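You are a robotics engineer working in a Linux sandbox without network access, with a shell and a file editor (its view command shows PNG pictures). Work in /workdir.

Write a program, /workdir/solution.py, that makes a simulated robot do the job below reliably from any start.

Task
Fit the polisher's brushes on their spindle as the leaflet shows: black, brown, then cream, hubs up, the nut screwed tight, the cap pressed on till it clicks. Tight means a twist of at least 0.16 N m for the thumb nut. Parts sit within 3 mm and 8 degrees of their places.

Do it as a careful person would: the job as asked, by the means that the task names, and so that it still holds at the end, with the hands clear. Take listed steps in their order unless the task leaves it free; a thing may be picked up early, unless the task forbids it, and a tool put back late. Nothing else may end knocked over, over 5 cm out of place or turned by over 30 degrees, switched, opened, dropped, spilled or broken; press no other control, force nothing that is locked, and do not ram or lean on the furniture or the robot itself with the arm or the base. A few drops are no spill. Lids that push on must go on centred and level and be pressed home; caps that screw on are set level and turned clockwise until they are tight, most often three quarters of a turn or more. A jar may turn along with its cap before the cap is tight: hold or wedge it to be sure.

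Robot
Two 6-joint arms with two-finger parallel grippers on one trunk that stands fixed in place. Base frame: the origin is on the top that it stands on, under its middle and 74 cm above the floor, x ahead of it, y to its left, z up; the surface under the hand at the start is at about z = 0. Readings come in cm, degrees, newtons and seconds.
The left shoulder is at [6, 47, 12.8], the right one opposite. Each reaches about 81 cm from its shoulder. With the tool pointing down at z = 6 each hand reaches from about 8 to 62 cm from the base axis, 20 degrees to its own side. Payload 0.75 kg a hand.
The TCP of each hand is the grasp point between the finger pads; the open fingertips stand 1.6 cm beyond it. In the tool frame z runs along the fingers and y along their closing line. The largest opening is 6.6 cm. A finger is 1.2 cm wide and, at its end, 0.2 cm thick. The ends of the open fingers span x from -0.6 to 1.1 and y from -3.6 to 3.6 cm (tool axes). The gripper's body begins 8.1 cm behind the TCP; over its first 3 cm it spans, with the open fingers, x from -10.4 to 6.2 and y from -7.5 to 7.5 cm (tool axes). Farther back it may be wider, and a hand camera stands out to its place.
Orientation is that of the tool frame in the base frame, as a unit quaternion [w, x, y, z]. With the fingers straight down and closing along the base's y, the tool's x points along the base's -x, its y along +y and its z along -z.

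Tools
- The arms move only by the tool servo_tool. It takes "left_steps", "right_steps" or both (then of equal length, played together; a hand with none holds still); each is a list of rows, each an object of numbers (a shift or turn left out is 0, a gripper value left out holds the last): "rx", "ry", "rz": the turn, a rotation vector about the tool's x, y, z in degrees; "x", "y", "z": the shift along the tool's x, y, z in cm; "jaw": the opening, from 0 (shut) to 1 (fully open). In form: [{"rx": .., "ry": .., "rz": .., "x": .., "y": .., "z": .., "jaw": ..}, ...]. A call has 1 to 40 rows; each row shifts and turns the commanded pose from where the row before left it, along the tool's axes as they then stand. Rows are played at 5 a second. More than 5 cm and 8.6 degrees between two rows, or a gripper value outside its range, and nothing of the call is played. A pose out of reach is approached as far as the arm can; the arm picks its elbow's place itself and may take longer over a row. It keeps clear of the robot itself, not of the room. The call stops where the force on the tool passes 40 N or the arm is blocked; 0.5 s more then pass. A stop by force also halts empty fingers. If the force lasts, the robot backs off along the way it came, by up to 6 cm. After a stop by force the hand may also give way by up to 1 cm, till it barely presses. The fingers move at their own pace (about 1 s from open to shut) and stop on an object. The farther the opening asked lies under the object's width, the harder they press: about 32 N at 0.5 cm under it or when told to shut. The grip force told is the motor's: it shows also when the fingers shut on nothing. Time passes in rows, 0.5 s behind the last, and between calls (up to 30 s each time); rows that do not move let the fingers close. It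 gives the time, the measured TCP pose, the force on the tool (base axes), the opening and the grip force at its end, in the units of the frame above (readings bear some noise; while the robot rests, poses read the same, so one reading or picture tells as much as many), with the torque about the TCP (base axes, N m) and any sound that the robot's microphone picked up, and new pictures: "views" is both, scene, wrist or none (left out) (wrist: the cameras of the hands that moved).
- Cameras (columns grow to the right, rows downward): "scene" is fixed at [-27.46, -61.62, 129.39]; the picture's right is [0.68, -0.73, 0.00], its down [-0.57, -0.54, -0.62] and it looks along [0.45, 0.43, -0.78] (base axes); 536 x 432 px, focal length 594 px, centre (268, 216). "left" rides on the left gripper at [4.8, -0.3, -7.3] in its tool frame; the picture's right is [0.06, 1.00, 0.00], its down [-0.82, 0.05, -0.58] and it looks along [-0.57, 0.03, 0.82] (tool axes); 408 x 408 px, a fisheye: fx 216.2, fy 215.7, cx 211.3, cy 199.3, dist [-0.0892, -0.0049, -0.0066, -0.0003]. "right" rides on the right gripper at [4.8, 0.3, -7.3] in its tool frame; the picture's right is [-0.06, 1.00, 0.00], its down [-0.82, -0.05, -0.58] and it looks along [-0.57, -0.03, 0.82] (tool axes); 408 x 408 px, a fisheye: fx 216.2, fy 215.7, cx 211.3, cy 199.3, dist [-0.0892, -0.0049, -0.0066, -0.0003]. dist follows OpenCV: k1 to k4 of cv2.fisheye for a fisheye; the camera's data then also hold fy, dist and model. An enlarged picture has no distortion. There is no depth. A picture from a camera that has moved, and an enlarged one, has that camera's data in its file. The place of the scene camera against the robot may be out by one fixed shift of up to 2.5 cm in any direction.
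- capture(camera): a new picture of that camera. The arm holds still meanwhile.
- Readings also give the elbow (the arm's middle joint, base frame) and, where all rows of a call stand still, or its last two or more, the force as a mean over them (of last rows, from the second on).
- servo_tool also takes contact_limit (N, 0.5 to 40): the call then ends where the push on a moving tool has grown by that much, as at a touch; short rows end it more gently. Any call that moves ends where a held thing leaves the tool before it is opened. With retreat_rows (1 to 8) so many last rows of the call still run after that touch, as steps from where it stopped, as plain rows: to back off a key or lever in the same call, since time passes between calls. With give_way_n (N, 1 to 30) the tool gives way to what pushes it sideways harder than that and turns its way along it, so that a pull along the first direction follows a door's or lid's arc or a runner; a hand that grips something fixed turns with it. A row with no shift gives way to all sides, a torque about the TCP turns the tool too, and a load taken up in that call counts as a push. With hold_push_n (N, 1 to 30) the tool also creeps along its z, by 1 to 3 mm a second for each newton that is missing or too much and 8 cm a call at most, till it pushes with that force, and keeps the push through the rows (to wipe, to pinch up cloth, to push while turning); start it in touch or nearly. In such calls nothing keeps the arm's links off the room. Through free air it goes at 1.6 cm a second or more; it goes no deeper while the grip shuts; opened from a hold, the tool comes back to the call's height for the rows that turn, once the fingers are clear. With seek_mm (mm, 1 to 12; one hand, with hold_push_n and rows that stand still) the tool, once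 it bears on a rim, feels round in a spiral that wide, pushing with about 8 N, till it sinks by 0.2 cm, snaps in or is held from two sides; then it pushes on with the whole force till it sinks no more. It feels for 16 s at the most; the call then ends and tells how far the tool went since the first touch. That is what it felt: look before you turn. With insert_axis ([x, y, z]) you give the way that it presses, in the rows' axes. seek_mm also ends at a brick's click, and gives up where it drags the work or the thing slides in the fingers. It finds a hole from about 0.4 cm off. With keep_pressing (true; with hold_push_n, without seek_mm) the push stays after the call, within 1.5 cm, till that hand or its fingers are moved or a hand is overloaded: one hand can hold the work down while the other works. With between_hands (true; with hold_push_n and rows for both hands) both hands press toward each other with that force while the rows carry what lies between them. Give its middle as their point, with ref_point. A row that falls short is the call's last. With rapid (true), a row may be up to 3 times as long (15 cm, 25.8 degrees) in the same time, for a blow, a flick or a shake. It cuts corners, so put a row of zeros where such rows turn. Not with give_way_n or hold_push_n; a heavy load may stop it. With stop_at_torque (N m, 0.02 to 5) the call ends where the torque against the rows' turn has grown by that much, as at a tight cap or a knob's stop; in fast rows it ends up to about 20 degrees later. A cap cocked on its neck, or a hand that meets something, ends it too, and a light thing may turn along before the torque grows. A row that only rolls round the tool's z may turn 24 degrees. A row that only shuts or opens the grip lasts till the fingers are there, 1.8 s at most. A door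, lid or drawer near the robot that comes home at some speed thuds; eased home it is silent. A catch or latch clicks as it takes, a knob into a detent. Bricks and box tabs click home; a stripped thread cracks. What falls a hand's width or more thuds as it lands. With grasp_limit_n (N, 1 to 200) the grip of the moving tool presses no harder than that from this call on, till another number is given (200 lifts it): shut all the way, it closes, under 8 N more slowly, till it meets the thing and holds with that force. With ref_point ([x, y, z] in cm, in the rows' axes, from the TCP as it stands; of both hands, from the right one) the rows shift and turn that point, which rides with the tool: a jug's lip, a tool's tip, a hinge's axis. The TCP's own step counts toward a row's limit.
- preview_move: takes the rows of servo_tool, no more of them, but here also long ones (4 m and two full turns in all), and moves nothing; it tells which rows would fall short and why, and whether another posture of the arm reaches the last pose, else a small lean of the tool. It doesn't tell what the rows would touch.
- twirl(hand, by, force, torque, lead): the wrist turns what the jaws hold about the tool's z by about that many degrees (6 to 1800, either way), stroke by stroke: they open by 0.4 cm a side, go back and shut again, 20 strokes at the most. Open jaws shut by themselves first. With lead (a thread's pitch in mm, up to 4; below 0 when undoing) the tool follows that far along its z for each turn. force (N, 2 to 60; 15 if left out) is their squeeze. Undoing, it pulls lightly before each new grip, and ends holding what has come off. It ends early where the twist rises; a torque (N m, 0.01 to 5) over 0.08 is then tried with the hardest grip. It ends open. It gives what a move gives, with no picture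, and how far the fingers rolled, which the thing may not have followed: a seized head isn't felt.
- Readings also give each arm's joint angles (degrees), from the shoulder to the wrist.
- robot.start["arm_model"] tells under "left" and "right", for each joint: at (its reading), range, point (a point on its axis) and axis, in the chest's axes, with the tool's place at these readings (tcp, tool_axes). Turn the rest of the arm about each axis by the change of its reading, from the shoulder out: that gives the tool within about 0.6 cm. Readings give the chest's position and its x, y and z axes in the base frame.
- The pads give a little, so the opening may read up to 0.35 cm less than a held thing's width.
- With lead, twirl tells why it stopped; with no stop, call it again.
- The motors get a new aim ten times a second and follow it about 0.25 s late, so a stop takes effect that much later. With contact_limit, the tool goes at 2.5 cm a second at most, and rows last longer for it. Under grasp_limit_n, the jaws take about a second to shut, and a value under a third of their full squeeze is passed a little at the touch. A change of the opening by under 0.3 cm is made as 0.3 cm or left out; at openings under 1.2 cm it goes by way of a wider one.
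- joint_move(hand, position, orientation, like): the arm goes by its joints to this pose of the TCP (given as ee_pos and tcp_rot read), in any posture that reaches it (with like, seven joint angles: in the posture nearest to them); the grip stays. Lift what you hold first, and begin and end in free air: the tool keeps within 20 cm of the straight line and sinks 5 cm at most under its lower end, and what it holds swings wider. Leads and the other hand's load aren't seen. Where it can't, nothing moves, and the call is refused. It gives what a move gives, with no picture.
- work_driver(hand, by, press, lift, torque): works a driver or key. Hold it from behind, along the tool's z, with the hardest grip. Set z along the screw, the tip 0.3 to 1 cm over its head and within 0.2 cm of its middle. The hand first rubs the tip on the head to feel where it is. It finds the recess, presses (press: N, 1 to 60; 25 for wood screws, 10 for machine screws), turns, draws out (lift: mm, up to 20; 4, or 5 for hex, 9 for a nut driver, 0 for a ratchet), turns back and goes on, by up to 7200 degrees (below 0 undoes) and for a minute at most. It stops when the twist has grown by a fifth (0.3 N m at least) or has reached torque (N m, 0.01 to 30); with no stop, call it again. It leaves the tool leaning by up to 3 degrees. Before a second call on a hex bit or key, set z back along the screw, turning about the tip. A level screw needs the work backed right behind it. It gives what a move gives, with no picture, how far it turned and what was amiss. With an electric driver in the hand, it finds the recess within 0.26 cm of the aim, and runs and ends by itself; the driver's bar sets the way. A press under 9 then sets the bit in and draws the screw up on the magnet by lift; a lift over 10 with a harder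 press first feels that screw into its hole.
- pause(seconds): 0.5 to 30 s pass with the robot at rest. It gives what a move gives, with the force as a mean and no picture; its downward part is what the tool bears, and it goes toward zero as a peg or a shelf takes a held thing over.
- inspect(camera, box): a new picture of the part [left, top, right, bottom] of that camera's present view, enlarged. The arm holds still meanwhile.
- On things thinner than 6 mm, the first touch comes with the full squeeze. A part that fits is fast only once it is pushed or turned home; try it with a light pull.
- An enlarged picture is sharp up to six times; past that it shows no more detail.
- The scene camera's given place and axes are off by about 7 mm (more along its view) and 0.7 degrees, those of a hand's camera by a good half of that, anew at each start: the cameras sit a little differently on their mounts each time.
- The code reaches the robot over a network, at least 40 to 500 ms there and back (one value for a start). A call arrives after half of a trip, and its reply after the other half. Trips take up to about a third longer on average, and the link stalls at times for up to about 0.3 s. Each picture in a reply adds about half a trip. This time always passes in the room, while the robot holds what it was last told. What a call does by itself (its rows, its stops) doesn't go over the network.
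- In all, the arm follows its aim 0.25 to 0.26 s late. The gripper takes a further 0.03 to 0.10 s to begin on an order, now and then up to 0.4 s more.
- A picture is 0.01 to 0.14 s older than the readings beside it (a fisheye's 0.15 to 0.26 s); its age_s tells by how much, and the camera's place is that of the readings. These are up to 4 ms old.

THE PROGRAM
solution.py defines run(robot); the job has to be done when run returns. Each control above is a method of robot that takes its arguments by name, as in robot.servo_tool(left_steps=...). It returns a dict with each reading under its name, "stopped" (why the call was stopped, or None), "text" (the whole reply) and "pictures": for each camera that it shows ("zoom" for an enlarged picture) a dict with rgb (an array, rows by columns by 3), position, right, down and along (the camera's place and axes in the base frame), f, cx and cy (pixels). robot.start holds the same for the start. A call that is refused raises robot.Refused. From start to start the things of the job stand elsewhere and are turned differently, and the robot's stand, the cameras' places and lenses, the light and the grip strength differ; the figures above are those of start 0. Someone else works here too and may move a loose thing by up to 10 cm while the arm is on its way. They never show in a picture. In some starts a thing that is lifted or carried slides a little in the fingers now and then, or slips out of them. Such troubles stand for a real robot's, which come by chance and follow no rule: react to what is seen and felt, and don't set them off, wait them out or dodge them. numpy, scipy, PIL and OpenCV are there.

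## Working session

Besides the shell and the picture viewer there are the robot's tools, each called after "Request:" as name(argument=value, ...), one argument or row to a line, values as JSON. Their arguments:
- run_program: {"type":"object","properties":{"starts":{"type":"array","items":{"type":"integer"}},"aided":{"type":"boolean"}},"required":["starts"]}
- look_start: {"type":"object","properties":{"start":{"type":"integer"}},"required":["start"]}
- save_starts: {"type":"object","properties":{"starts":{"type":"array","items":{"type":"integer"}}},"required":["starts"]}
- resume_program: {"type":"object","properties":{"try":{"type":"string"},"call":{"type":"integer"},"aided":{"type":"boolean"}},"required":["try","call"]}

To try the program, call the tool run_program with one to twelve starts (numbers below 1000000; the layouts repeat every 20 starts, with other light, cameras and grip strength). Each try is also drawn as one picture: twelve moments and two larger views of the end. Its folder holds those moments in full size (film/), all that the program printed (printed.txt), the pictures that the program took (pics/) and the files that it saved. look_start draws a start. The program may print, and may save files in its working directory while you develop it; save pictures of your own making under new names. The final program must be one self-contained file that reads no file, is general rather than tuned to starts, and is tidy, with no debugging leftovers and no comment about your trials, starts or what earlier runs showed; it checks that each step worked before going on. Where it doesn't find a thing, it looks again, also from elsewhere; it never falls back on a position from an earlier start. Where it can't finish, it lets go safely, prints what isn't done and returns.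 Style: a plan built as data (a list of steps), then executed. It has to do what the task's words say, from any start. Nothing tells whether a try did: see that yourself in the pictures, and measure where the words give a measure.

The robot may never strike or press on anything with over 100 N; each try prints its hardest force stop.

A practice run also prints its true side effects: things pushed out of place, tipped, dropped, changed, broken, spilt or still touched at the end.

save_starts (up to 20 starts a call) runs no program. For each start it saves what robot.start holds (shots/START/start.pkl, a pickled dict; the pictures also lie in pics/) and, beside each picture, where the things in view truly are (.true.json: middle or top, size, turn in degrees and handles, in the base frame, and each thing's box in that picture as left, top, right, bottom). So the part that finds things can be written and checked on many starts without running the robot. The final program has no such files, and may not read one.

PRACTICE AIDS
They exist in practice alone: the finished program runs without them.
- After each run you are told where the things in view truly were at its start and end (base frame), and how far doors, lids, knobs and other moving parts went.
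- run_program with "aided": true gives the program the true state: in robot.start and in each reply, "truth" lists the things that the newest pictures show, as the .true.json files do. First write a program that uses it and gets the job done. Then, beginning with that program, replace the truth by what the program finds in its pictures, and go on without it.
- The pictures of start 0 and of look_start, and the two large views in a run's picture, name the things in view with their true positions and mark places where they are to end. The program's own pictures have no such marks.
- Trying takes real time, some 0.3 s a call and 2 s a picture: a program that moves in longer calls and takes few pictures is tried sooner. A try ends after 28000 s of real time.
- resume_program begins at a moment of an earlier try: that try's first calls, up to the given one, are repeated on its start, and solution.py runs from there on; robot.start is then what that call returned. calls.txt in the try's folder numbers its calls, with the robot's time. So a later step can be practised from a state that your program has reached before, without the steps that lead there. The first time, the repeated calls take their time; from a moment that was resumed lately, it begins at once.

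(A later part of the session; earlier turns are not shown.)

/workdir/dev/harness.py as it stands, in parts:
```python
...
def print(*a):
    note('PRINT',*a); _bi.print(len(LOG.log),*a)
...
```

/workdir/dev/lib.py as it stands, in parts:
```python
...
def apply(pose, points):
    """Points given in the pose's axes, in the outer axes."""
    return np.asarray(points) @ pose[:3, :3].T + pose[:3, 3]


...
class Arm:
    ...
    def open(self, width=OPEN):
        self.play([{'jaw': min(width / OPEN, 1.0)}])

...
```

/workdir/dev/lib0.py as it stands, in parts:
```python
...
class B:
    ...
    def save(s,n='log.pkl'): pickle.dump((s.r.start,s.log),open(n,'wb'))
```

```bash
cd /workdir && cat src/c_arm.py
```

```text
# ---------------------------------------------------------------- an arm

GRIP = np.array([0.1, 0.0, 1.0])            # the point between the pads that takes a part
FINGERTIP = np.array([0.85, 0.0, 1.6])      # the fingertips' edge that is lowest when the tool leans
CAMERA = np.array([4.8, 0.0, -7.3])
OPEN = 6.6
CRUISE = 31.0                               # at this height the hand and its load pass over everything
# How far the readings may be out: the joints (degrees), the arm's base and the camera (cm), its axes (degrees).
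ERROR_SPREAD = np.array([0.8, 0.4, 0.4, 2.5, 1.5, 2.5, 0.5, 0.3, 0.2, 0.3, 0.3, 0.5, 0.4, 0.4, 0.4])
JOINT_STEP = np.radians([3.5, 3.5, 4, 7, 7, 7])
JOINT_STILL = np.radians([0.06, 0.06, 0.1, 0.2, 0.15, 0.5])


class Trouble(Exception):
    """Something didn't go as it should."""


class Stopped(Trouble):
    """A move ended before its goal."""


def joint_line(start, end):
    count = max(1, math.ceil(np.max(abs(end - start) / JOINT_STEP)))
    return start + np.arange(1, count + 1)[:, None] / count * (end - start)


def rows_along(poses):
    """The rows that lead from the first of these poses through the others."""
    return [dict(zip(('x', 'y', 'z', 'rx', 'ry', 'rz'), map(float, [*(inv(a) @ b)[:3, 3], *angle_between(a, b)])))
            for a, b in zip(poses, poses[1:])]


class Arm:
    """Moves one hand by its true pose: the readings' errors and the joints' friction are allowed for."""

    def __init__(self, robot, side):
        self.robot, self.side, self.reply = robot, side, robot.start
        self.outward = np.sign(SHOULDER[side][1])
        self.errors = np.zeros(len(ERROR_SPREAD))
        # How far each joint's aim has to lead it when it goes down and when it goes up, and which it did last.
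        self.slack = np.radians([[-0.2, -1.4, -0.8, -0.4, -0.3, -0.3], [0.2, -0.2, -0.1, 0.4, 0.2, 0.3]])
        self.rising = np.zeros(6, int)
        self.wide = self.tag(View(robot.start['pictures'][side]))
        self.clear = None
        self.cruise = CRUISE
        self.sounds = []
        self.anchor(self.reading())

    def read(self, name):
        return np.array(self.reply[f'{self.side}_{name}'])

    def reading(self):
        return pose_from(self.read('ee_pos'), Rotation.from_quat(np.roll(self.read('tcp_rot'), -1)))

    def joints(self):
        return inverse(self.side, self.reading())

    def true_pose(self, joints):
        return shift(self.errors[6:9]) @ forward(self.side, joints + np.radians(self.errors[:6]))

    def pose(self):
        return self.true_pose(self.joints())

    def solve(self, poses):
        """The joint readings at which the tool truly has these poses."""
        return inverse(self.side, shift(-self.errors[6:9]) @ poses) - np.radians(self.errors[:6])

    def camera_pose(self, joints, mount):
        error = pose_from(CAMERA + self.errors[9:12], Rotation.from_rotvec(self.errors[12:], degrees=True))
        return self.true_pose(joints) @ error @ shift(-CAMERA) @ mount

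    def tag(self, view):
        """Notes how the arm stood for this view, and gives it its camera's true pose."""
        view.arm, view.joints, view.mount = self, self.joints(), inv(self.reading()) @ view.pose
        view.pose = self.camera_pose(view.joints, view.mount)
        return view

    def look(self):
        return self.tag(View(self.robot.capture(camera=self.side)['pictures'][self.side]))

    def close_up(self, point, radius):
        """An enlarged view of what lies within radius of a point."""
        self.wide.pose = self.camera_pose(self.joints(), self.wide.mount)
        size = self.wide.image.shape[0]
        half = np.clip(radius / self.wide.pixel_size(point), 34, 150)
        middle = np.clip(self.wide.project(point), half + 1, size - half - 1)
        box = [int(edge) for edge in (*(middle - half), *(middle + half))]
        return self.tag(View(self.robot.inspect(camera=self.side, box=box)['pictures']['zoom']))

    def anchor(self, aim):
        """Sets the arm's aim outright, near where it stands: rows only add to it, and so their errors add up."""
        self.aim, orientation = aim, np.roll(Rotation.from_matrix(aim[:3, :3]).as_quat(), 1).tolist()
        with contextlib.suppress(self.robot.Refused):
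            self.reply = self.robot.joint_move(hand=self.side, position=aim[:3, 3].tolist(), orientation=orientation,
                                               like=self.read('joint angles').tolist())

    def play(self, rows, **options):
        for first in range(0, len(rows), 40):
            self.reply = self.robot.servo_tool(**{f'{self.side}_steps': rows[first:first + 40]}, **options)
            self.sounds.append(str(self.reply.get('heard')))
            fell_short = 'a pose is out of reach' if 'out of reach' in self.reply['text'] else ''
            stopped = self.reply['stopped'] or fell_short
            if 'force' in stopped or 'torque' in stopped:
                self.aim = self.reading()
            elif stopped:
                self.anchor(self.reading())
            if stopped:
                raise Stopped(stopped)

    def relax(self):
        """Takes the strain off the arm by aiming where it stands."""
        aim, self.aim = self.aim, self.reading()
        self.play(rows_along([aim, *line(aim, self.aim)]))

    def steer(self, path, free=True, push=0.0, **options):
        """Goes through these joint angles. free: in the air, where a miss shows the friction. push: N downward."""
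        last, aims = self.joints(), [self.aim]
        for joints in path:
            moving = abs(joints - last) > JOINT_STILL
            self.rising, last = np.where(moving, joints > last, self.rising), np.where(moving, joints, last)
            lead = self.slack[self.rising, range(6)] - push * jacobian(self.side, joints, GRIP)[2] / 100 / STIFFNESS
            aims.extend(line(aims[-1], forward(self.side, joints + lead), 4.5, 8.0))
        self.aim = aims[-1]
        self.play(rows_along(aims) + [{'x': 0.0}], **options)
        if free:
            lesson = np.clip(0.25 * (path[-1] - self.joints()), -0.0025, 0.0025)
            self.slack += lesson
            self.slack[self.rising, range(6)] += lesson

    def move(self, pose, step=2.0, **options):
        self.steer(self.solve(line(self.pose(), pose, step)), **options)

    def travel(self, pose):
        self.steer(joint_line(self.joints(), self.solve(pose)))

    def settle(self, pose, tolerance=0.1, tries=5):
        """Moves to a pose and corrects till the grip point is there. Gives what is left of the miss."""
        for _ in range(tries):
            self.move(pose, 1.0)
            miss = np.linalg.norm(apply(pose, GRIP) - apply(self.pose(), GRIP))
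            if miss < tolerance:
                break
        return miss

    def overhead(self, pose):
        """The poses from this one up to cruising height: drawn in where the arm is too short, and not leaning back."""
        grip, shares = apply(pose, GRIP), np.linspace(0, 1, 9)[1:]
        outward = shift(grip) @ turn(2, math.radians(bearing(self.side, grip)))
        local = inv(outward) @ pose
        back = max(math.atan2(-local[0, 2], -local[2, 2]), 0.0)
        climb = max(self.cruise - grip[2], 0.0)
        poses = shift(shares[:, None] * climb * UP) @ outward @ turn(1, -shares * back) @ local
        wrists = poses[:, :3, 3] - HAND * poses[:, :3, 2] - SHOULDER[self.side]
        out = np.hypot(wrists[:, 0], wrists[:, 1])
        excess = np.maximum(out - np.sqrt(58.0 ** 2 - wrists[:, 2] ** 2), 0)
        return shift(-wrists * (1, 1, 0) * (excess / out)[:, None]) @ poses

    def rise(self):
        """Goes up to cruising height; from behind the trunk also to the front, with the hand drawn in."""
        if apply(self.pose(), GRIP)[2] < self.cruise - 1.5:
            self.steer(self.solve(self.overhead(self.pose())))
        waist = math.degrees(self.joints()[0]) * self.outward
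        for angle in (waist, -70) if waist < -92 else ():
            self.travel(self.facing(self.place_at(angle, 28, self.cruise), 0, 10))

    def come_down_to(self, pose):
        """Goes over everything to above this pose, and down to it."""
        self.rise()
        descent = self.solve(np.array([*self.overhead(pose)[::-1], pose]))
        self.steer(np.vstack([joint_line(self.joints(), descent[0]), descent[1:]]))

    def place_at(self, angle, reach, height):
        """A place by its bearing from the shoulder (degrees, outward positive), its reach and its height."""
        angle = math.radians(angle) * self.outward
        return np.array([*(SHOULDER[self.side][:2] + reach * np.array([math.cos(angle), math.sin(angle)])), height])

    def facing(self, place, swing, lean, point=GRIP):
        """The tool at a place, leaning away from the shoulder but swung round by that many degrees."""
        return tool_pose(place, bearing(self.side, place) + swing, lean, point)

    def park(self):
        place = self.place_at(20, 28, CRUISE + 2)
        if np.linalg.norm(apply(self.pose(), GRIP) - place) > 2:
            self.come_down_to(self.facing(place, 0, 10))

    def nearest(self, pose):
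        """This pose, or one like it that keeps within the joints' ranges."""
        return self.true_pose(np.clip(self.solve(pose), JOINT_LOW + 0.03, JOINT_HIGH - 0.03))

    def reaches(self, poses):
        joints = self.solve(poses)
        return np.all((JOINT_LOW < joints) & (joints < JOINT_HIGH)) and np.abs(np.diff(joints, axis=0)).max() < 0.8

    def allows(self, poses):
        """Whether the robot finds these poses clear of itself."""
        joints = self.solve(poses)
        path = np.vstack([np.linspace(self.joints(), joints[0], 12)[1:], joints[1:]])
        rows = rows_along([self.aim, *forward(self.side, path)])
        return 'every row is in reach' in self.robot.preview_move(**{f'{self.side}_steps': rows})['text']

    def open(self, width=OPEN):
        self.play([{'jaw': min(width / OPEN, 1.0)}])

    def shut(self, force):
        self.play([{'jaw': 0.0}, {'x': 0.0}], grasp_limit_n=force)

    def holds(self, width):
        return -0.45 < self.read('gripper_width') - width < 0.2 and self.read('gripper_force') > 3
```

View /workdir/dev/s.png

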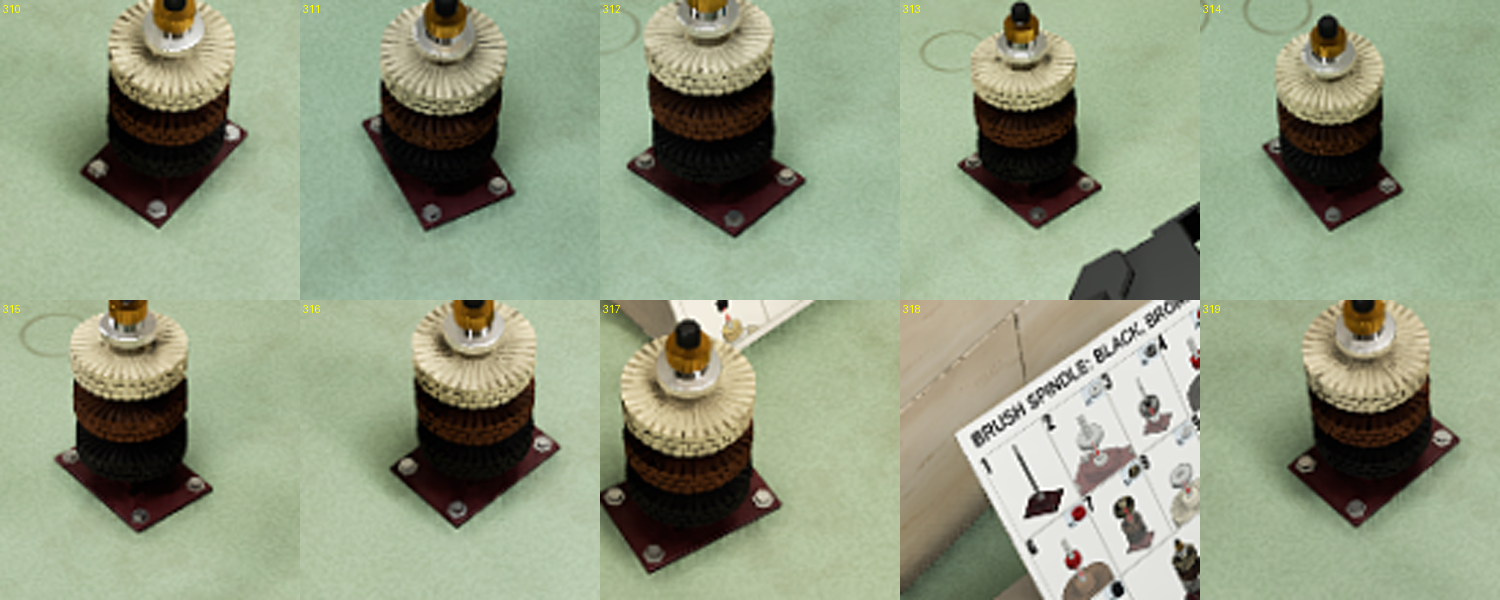

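View /workdir/runs/040_start310/film.png

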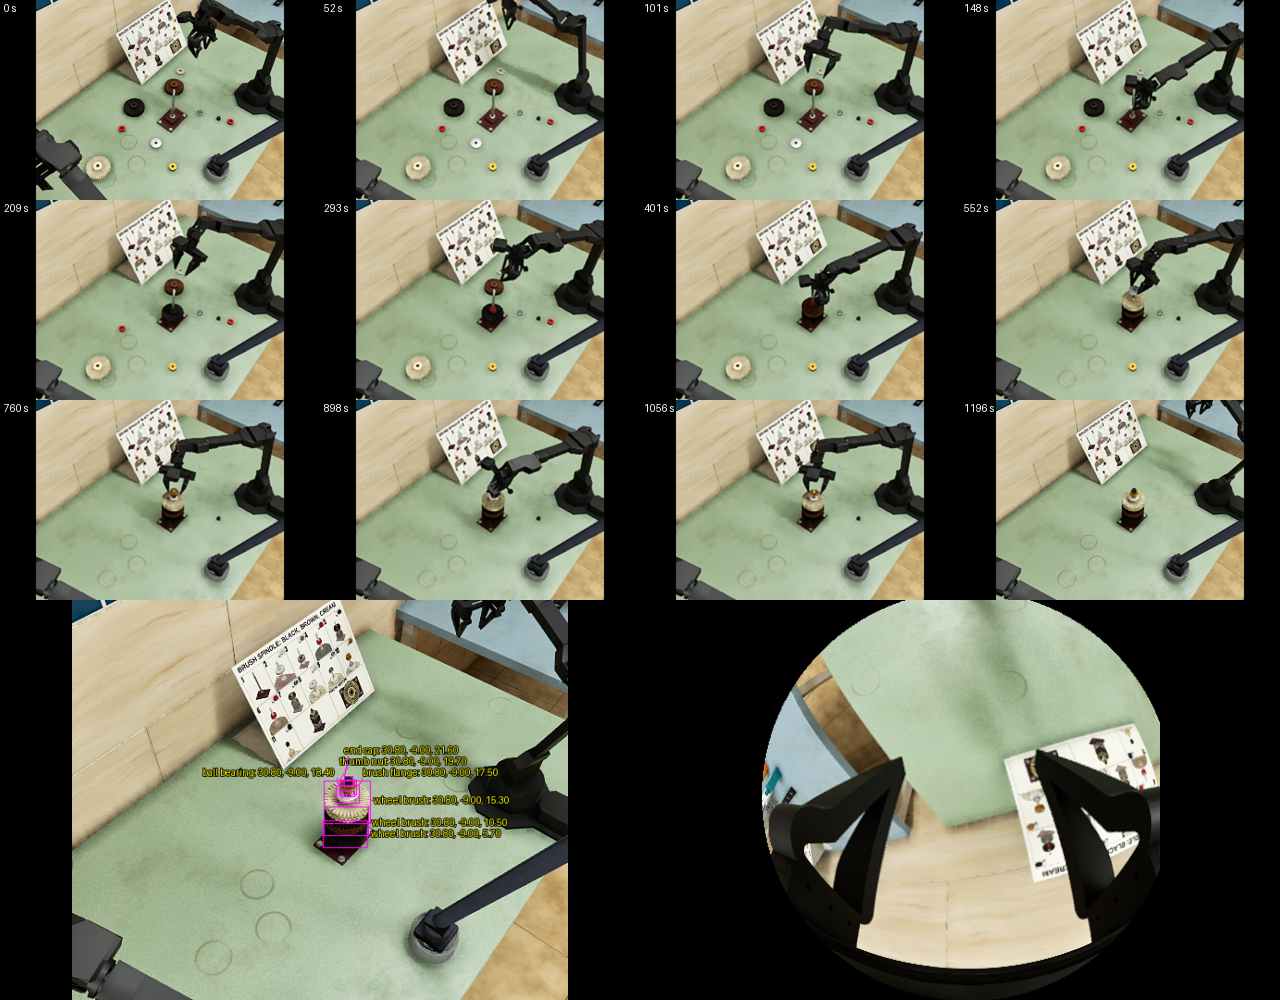

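```bash
cd /workdir && python3 - <<'E'
from PIL import Image
im=Image.open('runs/040_start318/film.png'); im.crop((0,600,1280,1000)).save('dev/s.png')
E
python3 - <<'E'
import re
for run in ['040_start310']:
    L=[l.split() for l in open(f'/workdir/runs/{run}/calls.txt')]
    prev=0;out=[]
    for l in L:
        n=int(l[0]);t=float(l[1]);k=l[3]
        if 95<t<560: out.append(f"{n}{ {'servo_tool':'s','capture':'C','inspect':'I','joint_move':'J','preview_move':'P'}[k]}{t-prev:.1f}")
        prev=t
    print(' '.join(out))
E
cat dev/build.sh; ls dev
```

```text
47s2.0 48I0.4 49P2.4 50s2.6 51J1.0 52s0.9 53s4.2 54C0.3 55I0.4 56s1.8 57s1.5 58s1.5 59s1.9 60s1.6 61s1.5 62s2.6 63s4.4 64I0.2 65s2.4 66s1.2 67s1.1 68s1.3 69s1.2 70s1.1 71s1.2 72s1.2 73s1.2 74I0.3 75s2.2 76s1.1 77s1.2 78s1.2 79s1.2 80s1.2 81s2.4 82s0.9 83s1.2 84s1.5 85I0.3 86P0.4 87s2.6 88J1.1 89s1.1 90s4.4 91C0.2 92I0.5 93s1.8 94s1.4 95s1.2 96s1.5 97s1.6 98s1.6 99s2.6 100s4.3 101I0.3 102s2.5 103s1.2 104s1.2 105s1.3 106s1.2 107s1.2 108s1.2 109s1.2 110s1.2 111s1.1 112I0.3 113s2.1 114s1.1 115s1.2 116s1.1 117s1.2 118s2.8 119s1.0 120s1.1 121s1.6 122I0.3 123P0.6 124P0.4 125P0.5 126s2.6 127J0.9 128s1.2 129s4.4 130C0.3 131I0.5 132s1.7 133s1.4 134s1.2 135s1.2 136s1.1 137s1.4 138s1.8 139s1.5 140s2.7 141s5.6 142I0.3 143s2.0 144s1.4 145s1.1 146s1.4 147s1.2 148s1.3 149s1.6 150P0.3 151s2.6 152J1.0 153s1.0 154s3.2 155C0.2 156I0.5 157s1.8 158s1.4 159s1.2 160s1.6 161s1.8 162s1.5 163s2.7 164s4.4 165I0.3 166s2.4 167s1.2 168s1.2 169s1.2 170I0.2 171s2.0 172s1.2 173s1.1 174s1.3 175s2.3 176s1.0 177s1.2 178s1.6 179I0.2 180P0.5 181s2.6 182J0.9 183s1.2 184s4.7 185C0.3 186I0.5 187s1.7 188s1.6 189s1.4 190s1.6 191s1.6 192s1.6 193s2.5 194s4.2 195I0.2 196s2.3 197s1.3 198s1.1 199s1.2 200s1.1 201s1.2 202s1.2 203s1.1 204s1.2 205s1.2 206s1.1 207I0.3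 208s2.1 209s1.3 210s1.2 211s1.1 212s1.8 213s1.0 214s1.1 215s1.6 216s2.6 217J1.0 218s1.2 219s3.6 220I0.2 221P0.5 222s2.7 223J0.9 224s1.4 225s5.2 226C0.3 227I0.5 228s1.8 229s1.3 230s1.4 231s1.3 232s1.4 233s1.6 234s1.5 235s2.6 236s5.4 237I0.3 238s1.8 239s1.2 240s1.1 241s1.2 242s1.2 243s1.2 244s1.1 245s1.2 246s1.2 247I0.2 248s2.0 249s1.2 250s1.1 251s2.0 252s1.0 253s1.1 254s1.6 255I0.2 256P0.7 257P0.8 258s2.6 259s7.1 260J1.0 261s1.1 262s5.2 263C0.2 264I0.6 265s1.7 266s1.4 267s1.4 268s1.6 269s1.8 270s1.5 271s2.6 272s5.8 273I0.2 274s2.1 275s1.4 276s1.4 277s1.3 278s1.4 279s1.6 280P0.4 281s2.6 282s8.3 283J1.0 284s1.0 285s8.4 286C0.2 287I0.6 288s1.8 289s1.5 290s1.1 291s1.2 292s1.2 293s1.3 294s1.6 295s1.6 296s2.6 297s3.8 298I0.2 299s1.9 300s1.2 301s1.2 302s1.2 303s1.2 304s1.2 305s1.2 306I0.3 307s2.0 308s1.3 309s1.1 310s1.2 311s1.2 312s1.1 313s1.8 314s1.0 315s1.1 316s1.7 317I0.2 318P0.6 319s2.5 320J1.1 321s1.1 322s5.2 323C0.3 324I0.5 325s1.7 326s1.4 327s1.2 328s1.1 329s1.6 330s1.8 331s1.6 332s2.5 333s5.0 334I0.3 335s2.1 336s1.2 337s1.2 338s1.2 339s1.2 340s1.2 341s1.2 342s1.1 343I0.3 344s2.1 345s1.2 346s1.1 347s1.2 348s1.0
#!/bin/sh
cd /workdir; cat src/a_geometry.py src/b_vision.py src/c_arm.py src/d_bench.py src/e_job.py > dev/lib.py
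if [ "$1" = final ]; then cp dev/lib.py solution.py; else cat dev/lib.py $1 dev/harness.py > solution.py; fi
python3 -c "import solution" && rm -rf __pycache__
X.pkl
a1.py
a10.py
a11.py
a12.py
a2.py
a3.py
a4.py
a5.py
a6.py
a7.py
a8.py
a9.py
brushfallen.pkl
build.sh
c.pkl
cal1.pkl
calib0.py
calib1.py
calib2.py
cam.py
ed.py
ends.py
ex_fallen.py
exp1.py
exp10.py
exp11.py
exp2.py
exp3.py
exp4.py
exp5.py
exp6.py
exp7.py
exp8.py
exp9.py
expbase.py
expbase2.py
harness.py
kin.py
leads.pkl
lib.py
lib0.py
lib_old.py
lsheet.py
m1.py
m10.py
m11.py
m12.py
m13.py
m14.py
m15.py
m2.py
m3.py
m4.py
m5.py
m6.py
m7.py
m8.py
m9.py
m_left_0.png
m_left_10.png
m_right_0.png
m_right_10.png
m_scene_0.png
m_scene_12.png
m_scene_18.png
m_scene_6.png
mont.py
obs.pkl
ov.py
s.png
s1.png
s2.png
sheet.py
slips.py
st.py
st2.py
sum.py
surv.py
surv2.py
sv
sv_old.txt
t1.py
t_face.py
tidy1.py
truth.py
v0.py
v1.py
v2.py
v3.py
v4.py
v5.py
v6.py
x_absent.py
x_drop.py
x_edge.py
x_invert.py
x_resume.py
x_slip.py
x_tmp.py
x_tour.py
```

View /workdir/dev/s.png

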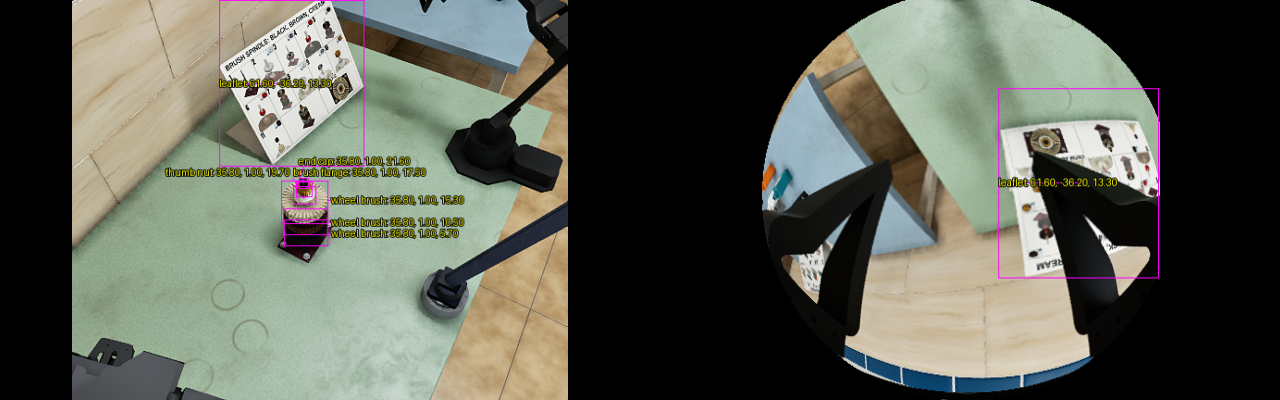

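```bash
cd /workdir && cat > solution.py <<'E'
def run(robot):
    s = robot.start
    print(s['text'][:1500])
    r = robot.capture(camera='right')
    r2 = robot.capture(camera='scene')
    for t in r.get('truth', []) + r2.get('truth', []):
        print(str(t)[:260])
E
cat dev/harness.py; cat dev/x_resume.py
```

```text
# ---- dev harness (not part of the final program)
import pickle as _pk, time as _tm, traceback as _tb, builtins as _bi, zlib as _zl
_F=None
def note(*a):
    _bi.print(f'[{len(LOG.log)}]',*a,file=_F,flush=True)
def print(*a):
    note('PRINT',*a); _bi.print(len(LOG.log),*a)
class _Logged:
    def __init__(s, r): s._r=r; s.start=r.start; s.Refused=r.Refused; s.log=[]; s.notes=[]; s.truth=[]
    def __getattr__(s, n):
        f=getattr(s._r,n)
        def g(**k):
            r=f(**k); s.log.append((n,k,r))
            if r.get('pictures'): s.truth=r.get('truth') or []
            if r.get('stopped') or r.get('heard') or 'out of reach' in r['text'] and n!='preview_move': note('   !',n,r.get('stopped'),r.get('heard'),r['text'][-150:] if 'out of reach' in r['text'] else '')
            if 'left the tool' in str(r.get('stopped')) or 'thud' in str(r.get('heard')):
                s.pause(seconds=1.0); T=s.capture(camera='scene').get('truth') or []; 
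                note('   AFTERDROP',[(t['name'],t['centre'],t['yaw'],t['tilt']) for t in T if t['tilt']>6 or (t['foot_top_z'][0]>.15 and not _onsp(t,T))])
            return r
        return g
def _onsp(t,T): return JOB.bench.spindle is not None and distance(t['centre'],JOB.bench.spindle[:3,3])<1.2
def _r(x): return np.round(x,2)
def _tr(kind,p):
    T=[t for t in LOG.truth if (kind.name.split()[-1] in t['name'] and (kind is FLANGE)==('flange' in t['name']))]
    if not T: return None
    t=min(T,key=lambda t:np.linalg.norm(np.array(t['centre'])-p-kind.height/2*UP)); return t['centre'],t['yaw'],t['tilt']
def _wrapm(cls,name,post=None,pre=None):
    f=getattr(cls,name)
    def g(self,*a,**k):
        if pre: pre(self,*a,**k)
        r=f(self,*a,**k)
        if post: post(self,r,*a,**k)
        return r
    setattr(cls,name,g)
def _wrapf(name,post):
    f=globals()[name]
    def g(*a,**k):
        r=f(*a,**k); post(r,*a,**k); return r
    globals()[name]=g
def _keep(what,view,kind,guess,res,**k):
    LOG.notes.append(dict(what=what,call=len(LOG.log),pose=view.pose.copy(),kind=kind.name,guess=guess,res=res,truth=LOG.truth,**k))
def _tilt(p): return round(tilt_of(p),1)
_wrapf('fit_close',lambda r,v,k,p:(_keep('close',v,k,p,r[0],q=r[1]),note('  close',k.name,_r(p[:3,3]),'->',_r(r[0][:3,3]),'tilt',_tilt(p),'q',_r(r[1]),_tr(k,r[0][:3,3]))))
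_wrapf('fit_held',lambda r,v,k,p,c,*a:(_keep('held',v,k,p,r[0],q=r[1],closing=c,tool=v.arm.pose()),note('  held',k.name,'d',_r((r[0]-p)[:3,3]),'at',_r(r[0][:3,3]),'tilt',_tilt(r[0]),'yaw',round(heading_of(r[0])%60,1),'q',_r(r[1]),_tr(k,r[0][:3,3]))))
_wrapf('fit_tip',lambda r,v,p,b:(_keep('tip',v,TIP,p.copy(),r[0],q=r[1]),note('  tip',_r(r[0]),'q',_r(r[1]))))
_wrapf('fit_height',lambda r,v,k,p,lo,hi:(_keep('height',v,k,p.copy(),r[0],q=r[1],lo=lo,hi=hi),note('  height',k.name,round((lo+hi)/2,2),'->',_r(r[0]),'q',_r(r[1]),_tr(k,p+r[0]*UP))))
_wrapm(Job,'locate_tip',lambda j,r:note('spindle',_r(j.bench.spindle[:3,3]),round(heading_of(j.bench.spindle),1),j.main.side,round(distance(SHOULDER[j.main.side],j.bench.spindle[:3,3]),1),[_r(a.errors) for a in j.arms]))
_wrapm(Job,'survey',lambda j,r:note('survey',len(j.views),[(m[0].kind.name,len(m)) for p,m in j.groups],_r(j.bench.spindle[:3,3])))
_wrapm(Job,'pick',pre=lambda j,a,p,g:note('pick',p.kind.name,a.side,_r(p.place),'lean',round(slant_of(inv(g.pose))),'slant',round(slant_of(inv(g.pose)@g.part)),'swing',round(wrap(heading_of(g.pose,2 if by_faces(g.held) else 1)-90*(not by_faces(g.held))-bearing(a.side,p.place),360)),'FACES'*int(by_faces(g.held))))
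_wrapm(Job,'put_down',pre=lambda j,s,g:note('put',j.load.kind.name,j.carrier.side,_r(s)))
_wrapm(Job,'tour',pre=lambda j,a,st:note('tour',a.side,len(st),[p.kind.name for p in j.bench.loose if not p.found]))
_wrapm(Job,'take',lambda j,r,a,p,*x:note('  take',_r(a.read('gripper_width')),_r(a.read('gripper_force')),'in tool',_r(apply(j.held,p.kind.level*UP)),a.read('wrist_force')))
def _sunk(j,r,h,twist=0,offset=(0,0),**k):
    p=(j.main.pose()@j.held)[:3,3]-j.bench.spindle[:3,3]; note('  sink',round(h,2),twist,_r(offset),r,_r(apply(turn(2,-math.radians(bearing(j.main.side,j.bench.spindle[:3,3]))),p)),j.main.read('wrist_force'))
_wrapm(Job,'sink',_sunk)
_wrapm(Arm,'settle',lambda a,r,*x,**k:note('    settle',_r(r)))
_wrapm(Arm,'relax',pre=lambda a:note('    relax',_r(apply(a.pose(),GRIP)),'swing',round(wrap(heading_of(a.pose(),2)-bearing(a.side,apply(a.pose(),GRIP)),360)),a.read('wrist_force'),a.read('torque')))
_wrapm(Arm,'steer',lambda a,r,*x,**k:(k.get('push') or 0)>7 and note('    push',k['push'],_r(apply(a.pose(),FINGERTIP)),a.read('wrist_force')))
def _setjob(j,r):
    global JOB; JOB=j
_wrapm(Job,'__init__',pre=_setjob)
def _fallen(r,views,k,p,reach):
    c=apply(r[0],k.height/2*UP); LOG.notes.append(dict(what='fallen',call=len(LOG.log),poses=[v.pose.copy() for v in views],kind=k.name,guess=p,reach=reach,res=r[0],q=r[1],truth=LOG.truth))
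    note('  fallen',k.name,_r(p),_r(reach),len(views),'->',_r(c),'tilt',_tilt(r[0]),'head',round(heading_of(r[0],2)),'q',_r(r[1]),_tr(k,c-k.height/2*UP))
_wrapf('fit_fallen',_fallen)
_wrapm(Bench,'strangers',lambda b,r,v:note('  strangers',len(v),[(_r(p[:2]),round(x,1),[q.kind.name for q in ps]) for p,x,ps in r]))
PLAN=[(n,getattr(Job,f.__name__),*a) for n,f,*a in PLAN]
_run=run
def run(robot):
    np.set_printoptions(precision=2,suppress=True,linewidth=250)
    global LOG,_F
    LOG=_Logged(robot); t=_tm.process_time(); _F=open('notes.txt','w')
    try: _run(LOG)
    except Exception: note(_tb.format_exc()); _bi.print(_tb.format_exc()[-500:])
    finally:
        _pk.dump((robot.start,LOG.log,LOG.notes),open('log.pkl','wb')); _bi.print('cpu',round(_tm.process_time()-t),'calls',len(LOG.log))

# ---- dev experiment: carry on from a moment at which DONE parts are on the spindle and the next is lost
def run(robot):
    st = dict(robot.pause(seconds=0.5)); st['pictures'] = {s: robot.capture(camera=s)['pictures'][s] for s in SHOULDER}
    robot.start = st
    job = Job(robot); b = job.bench
    job.attempt(Job.survey)
    b.stack = list(STACK[:DONE]); b.loose = b.loose[DONE:]
    job.attempt(Job.locate_tip)
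    for p in b.loose:
        if p.kind is STACK[DONE] and (not p.found or STACK[DONE:].count(p.kind) == 1): p.found = False
    for name, *step in PLAN[3 + DONE + (DONE > 7) + (DONE > 8):][:STEPS]:
        if not job.attempt(*step, tries=4): print('Not done', name); break
    job.attempt(Job.withdraw)
```

Request:
resume_program(
  try="040_start310",
  call=212,
  aided=true,
)

```text
start 310: the program ran to its end; ended at 340 s after 2 calls; force stops 1, the hardest at 60 N; side effects: bs brown is still touched; picture: runs/041_start310/film.png
truly, at the start (base frame, cm): brush flange middle [28.0, 6.4, 0.5], turned -177.0 degrees; wheel brush middle [49.3, -1.8, 1.8], turned 114.0 degrees; spacer ring middle [45.3, 10.8, 0.6], turned -92.0 degrees; wheel brush middle [42.4, -25.3, 1.8], turned 163.0 degrees; spacer ring middle [8.1, -25.6, 0.6], turned 7.0 degrees; wheel brush middle [38.6, 31.5, 1.8], turned -71.0 degrees; brush flange middle [47.4, -37.5, 0.5], turned 144.0 degrees; ball bearing middle [22.5, -20.6, 0.5], turned 125.0 degrees; thumb nut middle [15.0, 10.7, 0.7], turned -113.0 degrees; end cap middle [13.6, -23.5, 0.8], turned 110.0 degrees
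truly, at the end (base frame, cm): brush flange middle [30.8, -9.0, 3.5], turned 151.0 degrees; wheel brush middle [30.8, -9.0, 5.7], turned 151.0 degrees; spacer ring middle [30.8, -9.0, 8.1], turned -150.0 degrees; wheel brush middle [30.8, -9.0, 18.5], turned -152.0 degrees; spacer ring middle [8.1, -25.6, 0.6], turned 7.0 degrees; wheel brush middle [38.6, 31.5, 1.8], turned -71.0 degrees; brush flange middle [47.4, -37.5, 0.5], turned 144.0 degrees; ball bearing middle [22.5, -20.6, 0.5], turned 125.0 degrees; thumb nut middle [15.0, 10.7, 0.7], turned -113.0 degrees; end cap middle [13.6, -23.5, 0.8], turned 110.0 degrees
 0, 'foot_top_z': [3.0, 3.9]}
{'name': 'wheel brush', 'centre': [30.8, -9.0, 5.7], 'size': [10.4, 10.1, 3.6], 'yaw': 151.0, 'tilt': 0, 'foot_top_z': [3.9, 7.5]}
{'name': 'spacer ring', 'centre': [30.8, -9.0, 8.1], 'size': [3.0, 3.0, 1.2], 'yaw': -150.0, 'tilt': 0, 'foot_top_z': [7.5, 8.7]}
{'name': 'wheel brush', 'centre': [30.8, -9.0, 18.5], 'size': [10.4, 10.1, 3.6], 'yaw': -152.0, 'tilt': 2, 'foot_top_z': [16.6, 20.5]}
{'name': 'spacer ring', 'centre': [8.1, -25.6, 0.6], 'size': [3.0, 3.0, 1.2], 'yaw': 7.0, 'tilt': 0, 'foot_top_z': [0.0, 1.2]}
{'name': 'wheel brush', 'centre': [38.6, 31.5, 1.8], 'size': [10.4, 10.1, 3.6], 'yaw': -71.0, 'tilt': 0, 'foot_top_z': [0.0, 3.6]}
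{'name': 'brush flange', 'centre': [47.4, -37.5, 0.5], 'size': [5.0, 5.0, 0.9], 'yaw': 144.0, 'tilt': 0, 'foot_top_z': [0.0, 0.9]}
{'name': 'ball bearing', 'centre': [22.5, -20.6, 0.5], 'size': [3.0, 3.0, 0.9], 'yaw': 125.0, 'tilt': 0, 'foot_top_z': [0.0, 0.9]}
{'name': 'thumb nut', 'centre': [15.0, 10.7, 0.7], 'size': [3.4, 3.4, 1.4], 'yaw': -113.0, 'tilt': 0, 'foot_top_z': [0.0, 1.4]}
{'name': 'end cap', 'centre': [13.6, -23.5, 0.8], 'size': [1.9, 1.9, 1.6], 'yaw': 110.0, 'tilt': 0, 'foot_top_z': [0.0, 1.6]}
{'name': 'brush flange', 'centre': [30.8, -9.0, 3.5], 'size': [5.0, 5.0, 0.9], 'yaw': 151.0, 'tilt': 0, 'foot_top_z': [3.0, 3.9]}
{'name': 'wheel brush', 'centre': [30.8, -9.0, 5.7], 'size': [10.4, 10.1, 3.6], 'yaw': 151.0, 'tilt': 0, 'foot_top_z': [3.9, 7.5]}
{'name': 'spacer ring', 'centre': [30.8, -9.0, 8.1], 'size': [3.0, 3.0, 1.2], 'yaw': -150.0, 'tilt': 0, 'foot_top_z': [7.5, 8.7]}
{'name': 'wheel brush', 'centre': [30.8, -9.0, 18.5], 'size': [10.4, 10.1, 3.6], 'yaw': -152.0, 'tilt': 2, 'foot_top_z': [16.6, 20.5]}
{'name': 'spacer ring', 'centre': [8.1, -25.6, 0.6], 'size': [3.0, 3.0, 1.2], 'yaw': 7.0, 'tilt': 0, 'foot_top_z': [0.0, 1.2]}
{'name': 'wheel brush', 'centre': [38.6, 31.5, 1.8], 'size': [10.4, 10.1, 3.6], 'yaw': -71.0, 'tilt': 0, 'foot_top_z': [0.0, 3.6]}
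{'name': 'brush flange', 'centre': [47.4, -37.5, 0.5], 'size': [5.0, 5.0, 0.9], 'yaw': 144.0, 'tilt': 0, 'foot_top_z': [0.0, 0.9]}
{'name': 'ball bearing', 'centre': [22.5, -20.6, 0.5], 'size': [3.0, 3.0, 0.9], 'yaw': 125.0, 'tilt': 0, 'foot_top_z': [0.0, 0.9]}
{'name': 'thumb nut', 'centre': [15.0, 10.7, 0.7], 'size': [3.4, 3.4, 1.4], 'yaw': -113.0, 'tilt': 0, 'foot_top_z': [0.0, 1.4]}
{'name': 'end cap', 'centre': [13.6, -23.5, 0.8], 'size': [1.9, 1.9, 1.6], 'yaw': 110.0, 'tilt': 0, 'foot_top_z': [0.0, 1.6]}
```

```bash
cd /workdir && grep -n "HEXAGON_TOP\|^TIP\|^STIFFNESS\|^BLACK\|^BROWN\|^CREAM\|^FLANGE\|^SPACER\|^BEARING\|^NUT\|^CAP" src/*.py | head -30; head -c 1600 runs/041_start310/printed.txt; cat > solution.py <<'E'
def run(robot):
    s = robot.start
    print({k: v for k, v in s.items() if k.startswith('right')})
    r = robot.capture(camera='scene')
    for t in r.get('truth', []):
        if t['centre'][2] > 9: print(t)
E
```

```text
src/a_geometry.py:29:STIFFNESS = np.array([73.0, 245.0, 280.0, 30.0, 100.0, 9.0])    # N m per radian
src/b_vision.py:8:FLANGE = Kind('flange', 2.5, 0.9, 5.0, 0.95, True, (1.8, 2.8), (-0.35, 0.7), (0.02, 0.25), (-0.3, 0.02))
src/b_vision.py:9:BLACK = Kind('black brush', 5.2, 3.6, 3.8, 3.3, True, (4.5, 5.9), (-3.0, -1.0), (0.0, 0.33), (-0.25, 0.15))
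src/b_vision.py:10:BROWN = Kind('brown brush', 5.2, 3.6, 3.8, 3.3, True, (4.5, 5.9), (-1.6, -0.4), (0.35, 0.95), (0.1, 0.6))
src/b_vision.py:11:CREAM = Kind('cream brush', 5.2, 3.6, 3.8, 3.3, True, (4.5, 5.9), (-0.4, 0.5), (0.05, 0.38), (-0.12, 0.3))
src/b_vision.py:12:SPACER = Kind('spacer', 1.5, 1.2, 3.0, 1.0, True, (1.3, 2.1), (-1.2, 0.1), (0.45, 2.0), (-0.25, 0.2))
src/b_vision.py:13:BEARING = Kind('bearing', 1.52, 0.9, 3.0, 0.95, False, (0.85, 1.6), (-1.5, 0.1), (-0.3, 0.2), (-0.9, -0.1))
src/b_vision.py:14:NUT = Kind('thumb nut', 1.7, 1.4, 3.4, 1.0, False, (1.3, 2.1), (-1.2, 0.4), (0.06, 0.6), (0.15, 1.6))
src/b_vision.py:15:CAP = Kind('cap', 0.93, 1.6, 1.9, 1.05, False, (0.6, 1.3), (-3.0, -0.95), (-0.4, 0.25), (-0.3, 0.4))
src/b_vision.py:17:TIP = Kind('tip', 0.5, 21.8, 0.0, 0.0, False, None, None, None, None)
src/b_vision.py:25:HEXAGON_TOP = 17.9      # where the shaft's six-sided length ends
src/e_job.py:17:NUT_SEAT = 19.0
src/e_job.py:369:        arm.move(self.on_spindle(HEXAGON_TOP + 0.4), 1.0, free=False)
src/e_job.py:371:            if self.sink(HEXAGON_TOP - 0.55, twist):
src/e_job.py:396:        for low, high in ((rest - 0.8, rest + 0.8), (max(floor, HEXAGON_TOP - 1.0), TIP.height)):
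clock: 339.1
left_ee_pos: [31.62, 56.65, 34.34]
left_tcp_rot: [0.089, -0.171, 0.981, 0.02]
left_wrist_force: [-0.4, 0.0, -0.6]
left_torque: [-0.03, 0.02, 0.03]
left_gripper_width: 6.6
left_gripper_force: 0.0
left_joint angles: [-20.3, -19.2, 0.0, 87.9, -0.4, 100.8, -0.8]
left_elbow: [2.0, 45.51, 43.1]
right_ee_pos: [30.69, -9.84, 21.13]
right_tcp_rot: [0.231, -0.579, 0.76, 0.182]
right_wrist_force: [-0.7, -0.3, -3.4]
right_torque: [0.21, -0.1, -0.05]
right_gripper_width: 3.68
right_gripper_force: 32.2
right_joint angles: [50.2, -2.5, 0.0, 102.8, 18.4, 49.6, -32.7]
right_elbow: [9.0, -43.4, 42.99]
right joints allow a turn about the tool's z of: [200.0, -140.0]
chest position: [0.01, 0.02, 12.78]
chest axes: [[1.0, 0.0001, 0.0], [-0.0001, 1.0, 0.0], [0.0, 0.0, 1.0]]
stops so far: 1, the hardest at 60 N
stopped in row 5 (right hand): the force on the tool passed its limit at 60 N (the readings are from after the stop); the commanded pose is now the measured one
{'name': 'brush flange', 'centre': [30.8, -9.0, 3.5], 'size': [5.0, 5.0, 0.9], 'yaw': 151.0, 'tilt': 0, 'foot_top_z': [3.0, 3.9]}
{'name': 'wheel brush', 'centre': [30.8, -9.0, 5.7], 'size': [10.4, 10.1, 3.6], 'yaw': 151.0, 'tilt': 0, 'foot_top_z': [3.9, 7.5]}
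{'name': 'spacer ring', 'centre': [30.8, -9.0, 8.1], 'size': [3.0, 3.0, 1.2], 'yaw': -150.0, 'tilt': 0, 'foot_top_z': [7.5, 8.7]}
{'name': 'wheel brush', 'centre': [30.8, -9.0, 18.5], 'size': [10.4, 10.1, 3.6], 'yaw': -152.0, 'tilt': 2, 'foot_top_z': [16.6, 20.5]}
{'name': 'spacer ring', 'centre': [8.1, -25.6, 0.6], 'size': [3.0, 3.0, 1.2], 'yaw': 7.0, 'tilt': 0,
```

Request:
resume_program(
  try="040_start310",
  call=211,
  aided=true,
)

```text
start 310: the program ran to its end; ended at 338 s after 1 calls; force stops 0; side effects: bs brown is still touched; picture: runs/042_start310/film.png
truly, at the start (base frame, cm): brush flange middle [28.0, 6.4, 0.5], turned -177.0 degrees; wheel brush middle [49.3, -1.8, 1.8], turned 114.0 degrees; spacer ring middle [45.3, 10.8, 0.6], turned -92.0 degrees; wheel brush middle [42.4, -25.3, 1.8], turned 163.0 degrees; spacer ring middle [8.1, -25.6, 0.6], turned 7.0 degrees; wheel brush middle [38.6, 31.5, 1.8], turned -71.0 degrees; brush flange middle [47.4, -37.5, 0.5], turned 144.0 degrees; ball bearing middle [22.5, -20.6, 0.5], turned 125.0 degrees; thumb nut middle [15.0, 10.7, 0.7], turned -113.0 degrees; end cap middle [13.6, -23.5, 0.8], turned 110.0 degrees
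truly, at the end (base frame, cm): brush flange middle [30.8, -9.0, 3.5], turned 151.0 degrees; wheel brush middle [30.8, -9.0, 5.7], turned 151.0 degrees; spacer ring middle [30.8, -9.0, 8.1], turned -150.0 degrees; wheel brush middle [30.8, -8.9, 19.0], turned -152.0 degrees; spacer ring middle [8.1, -25.6, 0.6], turned 7.0 degrees; wheel brush middle [38.6, 31.5, 1.8], turned -71.0 degrees; brush flange middle [47.4, -37.5, 0.5], turned 144.0 degrees; ball bearing middle [22.5, -20.6, 0.5], turned 125.0 degrees; thumb nut middle [15.0, 10.7, 0.7], turned -113.0 degrees; end cap middle [13.6, -23.5, 0.8], turned 110.0 degrees
{'right_ee_pos': [30.79, -9.75, 21.67], 'right_tcp_rot': [0.205, -0.58, 0.769, 0.174], 'right_wrist_force': [-0.8, -1.7, 0.6], 'right_torque': [0.08, -0.02, -0.04], 'right_gripper_width': 3.68, 'right_gripper_force': 32.2, 'right_joint angles': [50.4, -0.8, 0.0, 98.7, 16.6, 54.9, -29.9], 'right_elbow': [9.5, -42.7, 42.89], "right joints allow a turn about the tool's z of": [200.0, -140.0]}
{'name': 'wheel brush', 'centre': [30.8, -8.9, 19.0], 'size': [10.4, 10.1, 3.6], 'yaw': -152.0, 'tilt': 3, 'foot_top_z': [16.9, 21.2]}
```

```bash
cd /workdir && cat > dev/probe_slide.py <<'E'
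import numpy as np
from scipy.spatial.transform import Rotation
def run(robot):
    s = robot.start
    R = Rotation.from_quat(np.roll(s['right_tcp_rot'], -1))
    def down(d): return dict(zip('xyz', map(float, R.inv().apply([0, 0, -d]))))
    for step, n, opt in MOVES:
        r = robot.servo_tool(right_steps=[down(step)] * n + [{'x': 0.0}], **opt)
        T = robot.capture(camera='scene').get('truth', [])
        print(step, n, r['stopped'], r['right_ee_pos'], r['right_wrist_force'], r['right_torque'], [(t['centre'], t['tilt'], t['yaw']) for t in T if t['centre'][2] > 9])
E
(cat dev/probe_slide.py; echo "MOVES=[(1.0,6,{})]") > solution.py
```

```text
(no output)
```

Request:
resume_program(
  try="040_start310",
  call=211,
  aided=true,
)

```text
start 310: the program ran to its end; ended at 340 s after 2 calls; force stops 0; side effects: bs brown is still touched; picture: runs/043_start310/film.png
truly, at the start (base frame, cm): brush flange middle [28.0, 6.4, 0.5], turned -177.0 degrees; wheel brush middle [49.3, -1.8, 1.8], turned 114.0 degrees; spacer ring middle [45.3, 10.8, 0.6], turned -92.0 degrees; wheel brush middle [42.4, -25.3, 1.8], turned 163.0 degrees; spacer ring middle [8.1, -25.6, 0.6], turned 7.0 degrees; wheel brush middle [38.6, 31.5, 1.8], turned -71.0 degrees; brush flange middle [47.4, -37.5, 0.5], turned 144.0 degrees; ball bearing middle [22.5, -20.6, 0.5], turned 125.0 degrees; thumb nut middle [15.0, 10.7, 0.7], turned -113.0 degrees; end cap middle [13.6, -23.5, 0.8], turned 110.0 degrees
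truly, at the end (base frame, cm): wheel brush middle [30.8, -9.0, 5.7], turned 151.0 degrees; wheel brush middle [30.8, -9.0, 13.0], turned -152.0 degrees; spacer ring middle [8.1, -25.6, 0.6], turned 7.0 degrees; wheel brush middle [38.6, 31.5, 1.8], turned -71.0 degrees; brush flange middle [47.4, -37.5, 0.5], turned 144.0 degrees; ball bearing middle [22.5, -20.6, 0.5], turned 125.0 degrees; thumb nut middle [15.0, 10.7, 0.7], turned -113.0 degrees; end cap middle [13.6, -23.5, 0.8], turned 110.0 degrees
1.0 6 None [30.73, -9.86, 15.64] [-0.7, -3.6, 2.5] [-0.12, 0.07, 0.1] [([30.8, -9.0, 13.0], 1, -152.0)]
```

```bash
cd /workdir && (cat dev/probe_slide.py; echo "MOVES=[(0.3,20,dict(contact_limit=15))]") > solution.py
```

```text
(no output)
```

Request:
resume_program(
  try="040_start310",
  call=211,
  aided=true,
)

```text
start 310: the program ran to its end; ended at 340 s after 2 calls; force stops 0; side effects: bs brown is still touched; picture: runs/044_start310/film.png
truly, at the start (base frame, cm): brush flange middle [28.0, 6.4, 0.5], turned -177.0 degrees; wheel brush middle [49.3, -1.8, 1.8], turned 114.0 degrees; spacer ring middle [45.3, 10.8, 0.6], turned -92.0 degrees; wheel brush middle [42.4, -25.3, 1.8], turned 163.0 degrees; spacer ring middle [8.1, -25.6, 0.6], turned 7.0 degrees; wheel brush middle [38.6, 31.5, 1.8], turned -71.0 degrees; brush flange middle [47.4, -37.5, 0.5], turned 144.0 degrees; ball bearing middle [22.5, -20.6, 0.5], turned 125.0 degrees; thumb nut middle [15.0, 10.7, 0.7], turned -113.0 degrees; end cap middle [13.6, -23.5, 0.8], turned 110.0 degrees
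truly, at the end (base frame, cm): wheel brush middle [30.8, -9.0, 5.7], turned 151.0 degrees; spacer ring middle [30.8, -9.0, 8.1], turned -150.0 degrees; wheel brush middle [30.8, -9.0, 18.1], turned -152.0 degrees; spacer ring middle [8.1, -25.6, 0.6], turned 7.0 degrees; wheel brush middle [38.6, 31.5, 1.8], turned -71.0 degrees; ball bearing middle [22.5, -20.6, 0.5], turned 125.0 degrees; thumb nut middle [15.0, 10.7, 0.7], turned -113.0 degrees; end cap middle [13.6, -23.5, 0.8], turned 110.0 degrees
0.3 20 stopped in row 8 (right hand): the force on the tool changed by as much as was asked; the commanded pose now lies on the row's line, as far along as the tool got [30.68, -9.92, 20.69] [0.1, -1.1, -3.9] [0.2, -0.1, 0.0] [([30.8, -9.0, 18.1], 0, -152.0)]
```

```bash
cd /workdir && cat > dev/probe_slide.py <<'E'
import numpy as np
from scipy.spatial.transform import Rotation
def run(robot):
    s = robot.start
    R = Rotation.from_quat(np.roll(s['right_tcp_rot'], -1))
    def down(d, tw): return dict(zip(('x','y','z','rx','ry','rz'), map(float, [*R.inv().apply([0, 0, -d]), *R.inv().apply([0, 0, tw])])))
    for step, n, tw, opt in MOVES:
        r = robot.servo_tool(right_steps=[down(step, tw)] * n + [{'x': 0.0}], **opt)
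        T = robot.capture(camera='scene').get('truth', [])
        print(step, n, tw, str(r['stopped'])[:60], r['right_ee_pos'], r['right_wrist_force'], r['right_torque'], r['right_joint angles'], [(t['centre'], t['tilt'], t['yaw']) for t in T if t['centre'][2] > 9])
E
(cat dev/probe_slide.py; echo "MOVES=[(0.3,1,0,{})]*12") > solution.py
```

```text
(no output)
```

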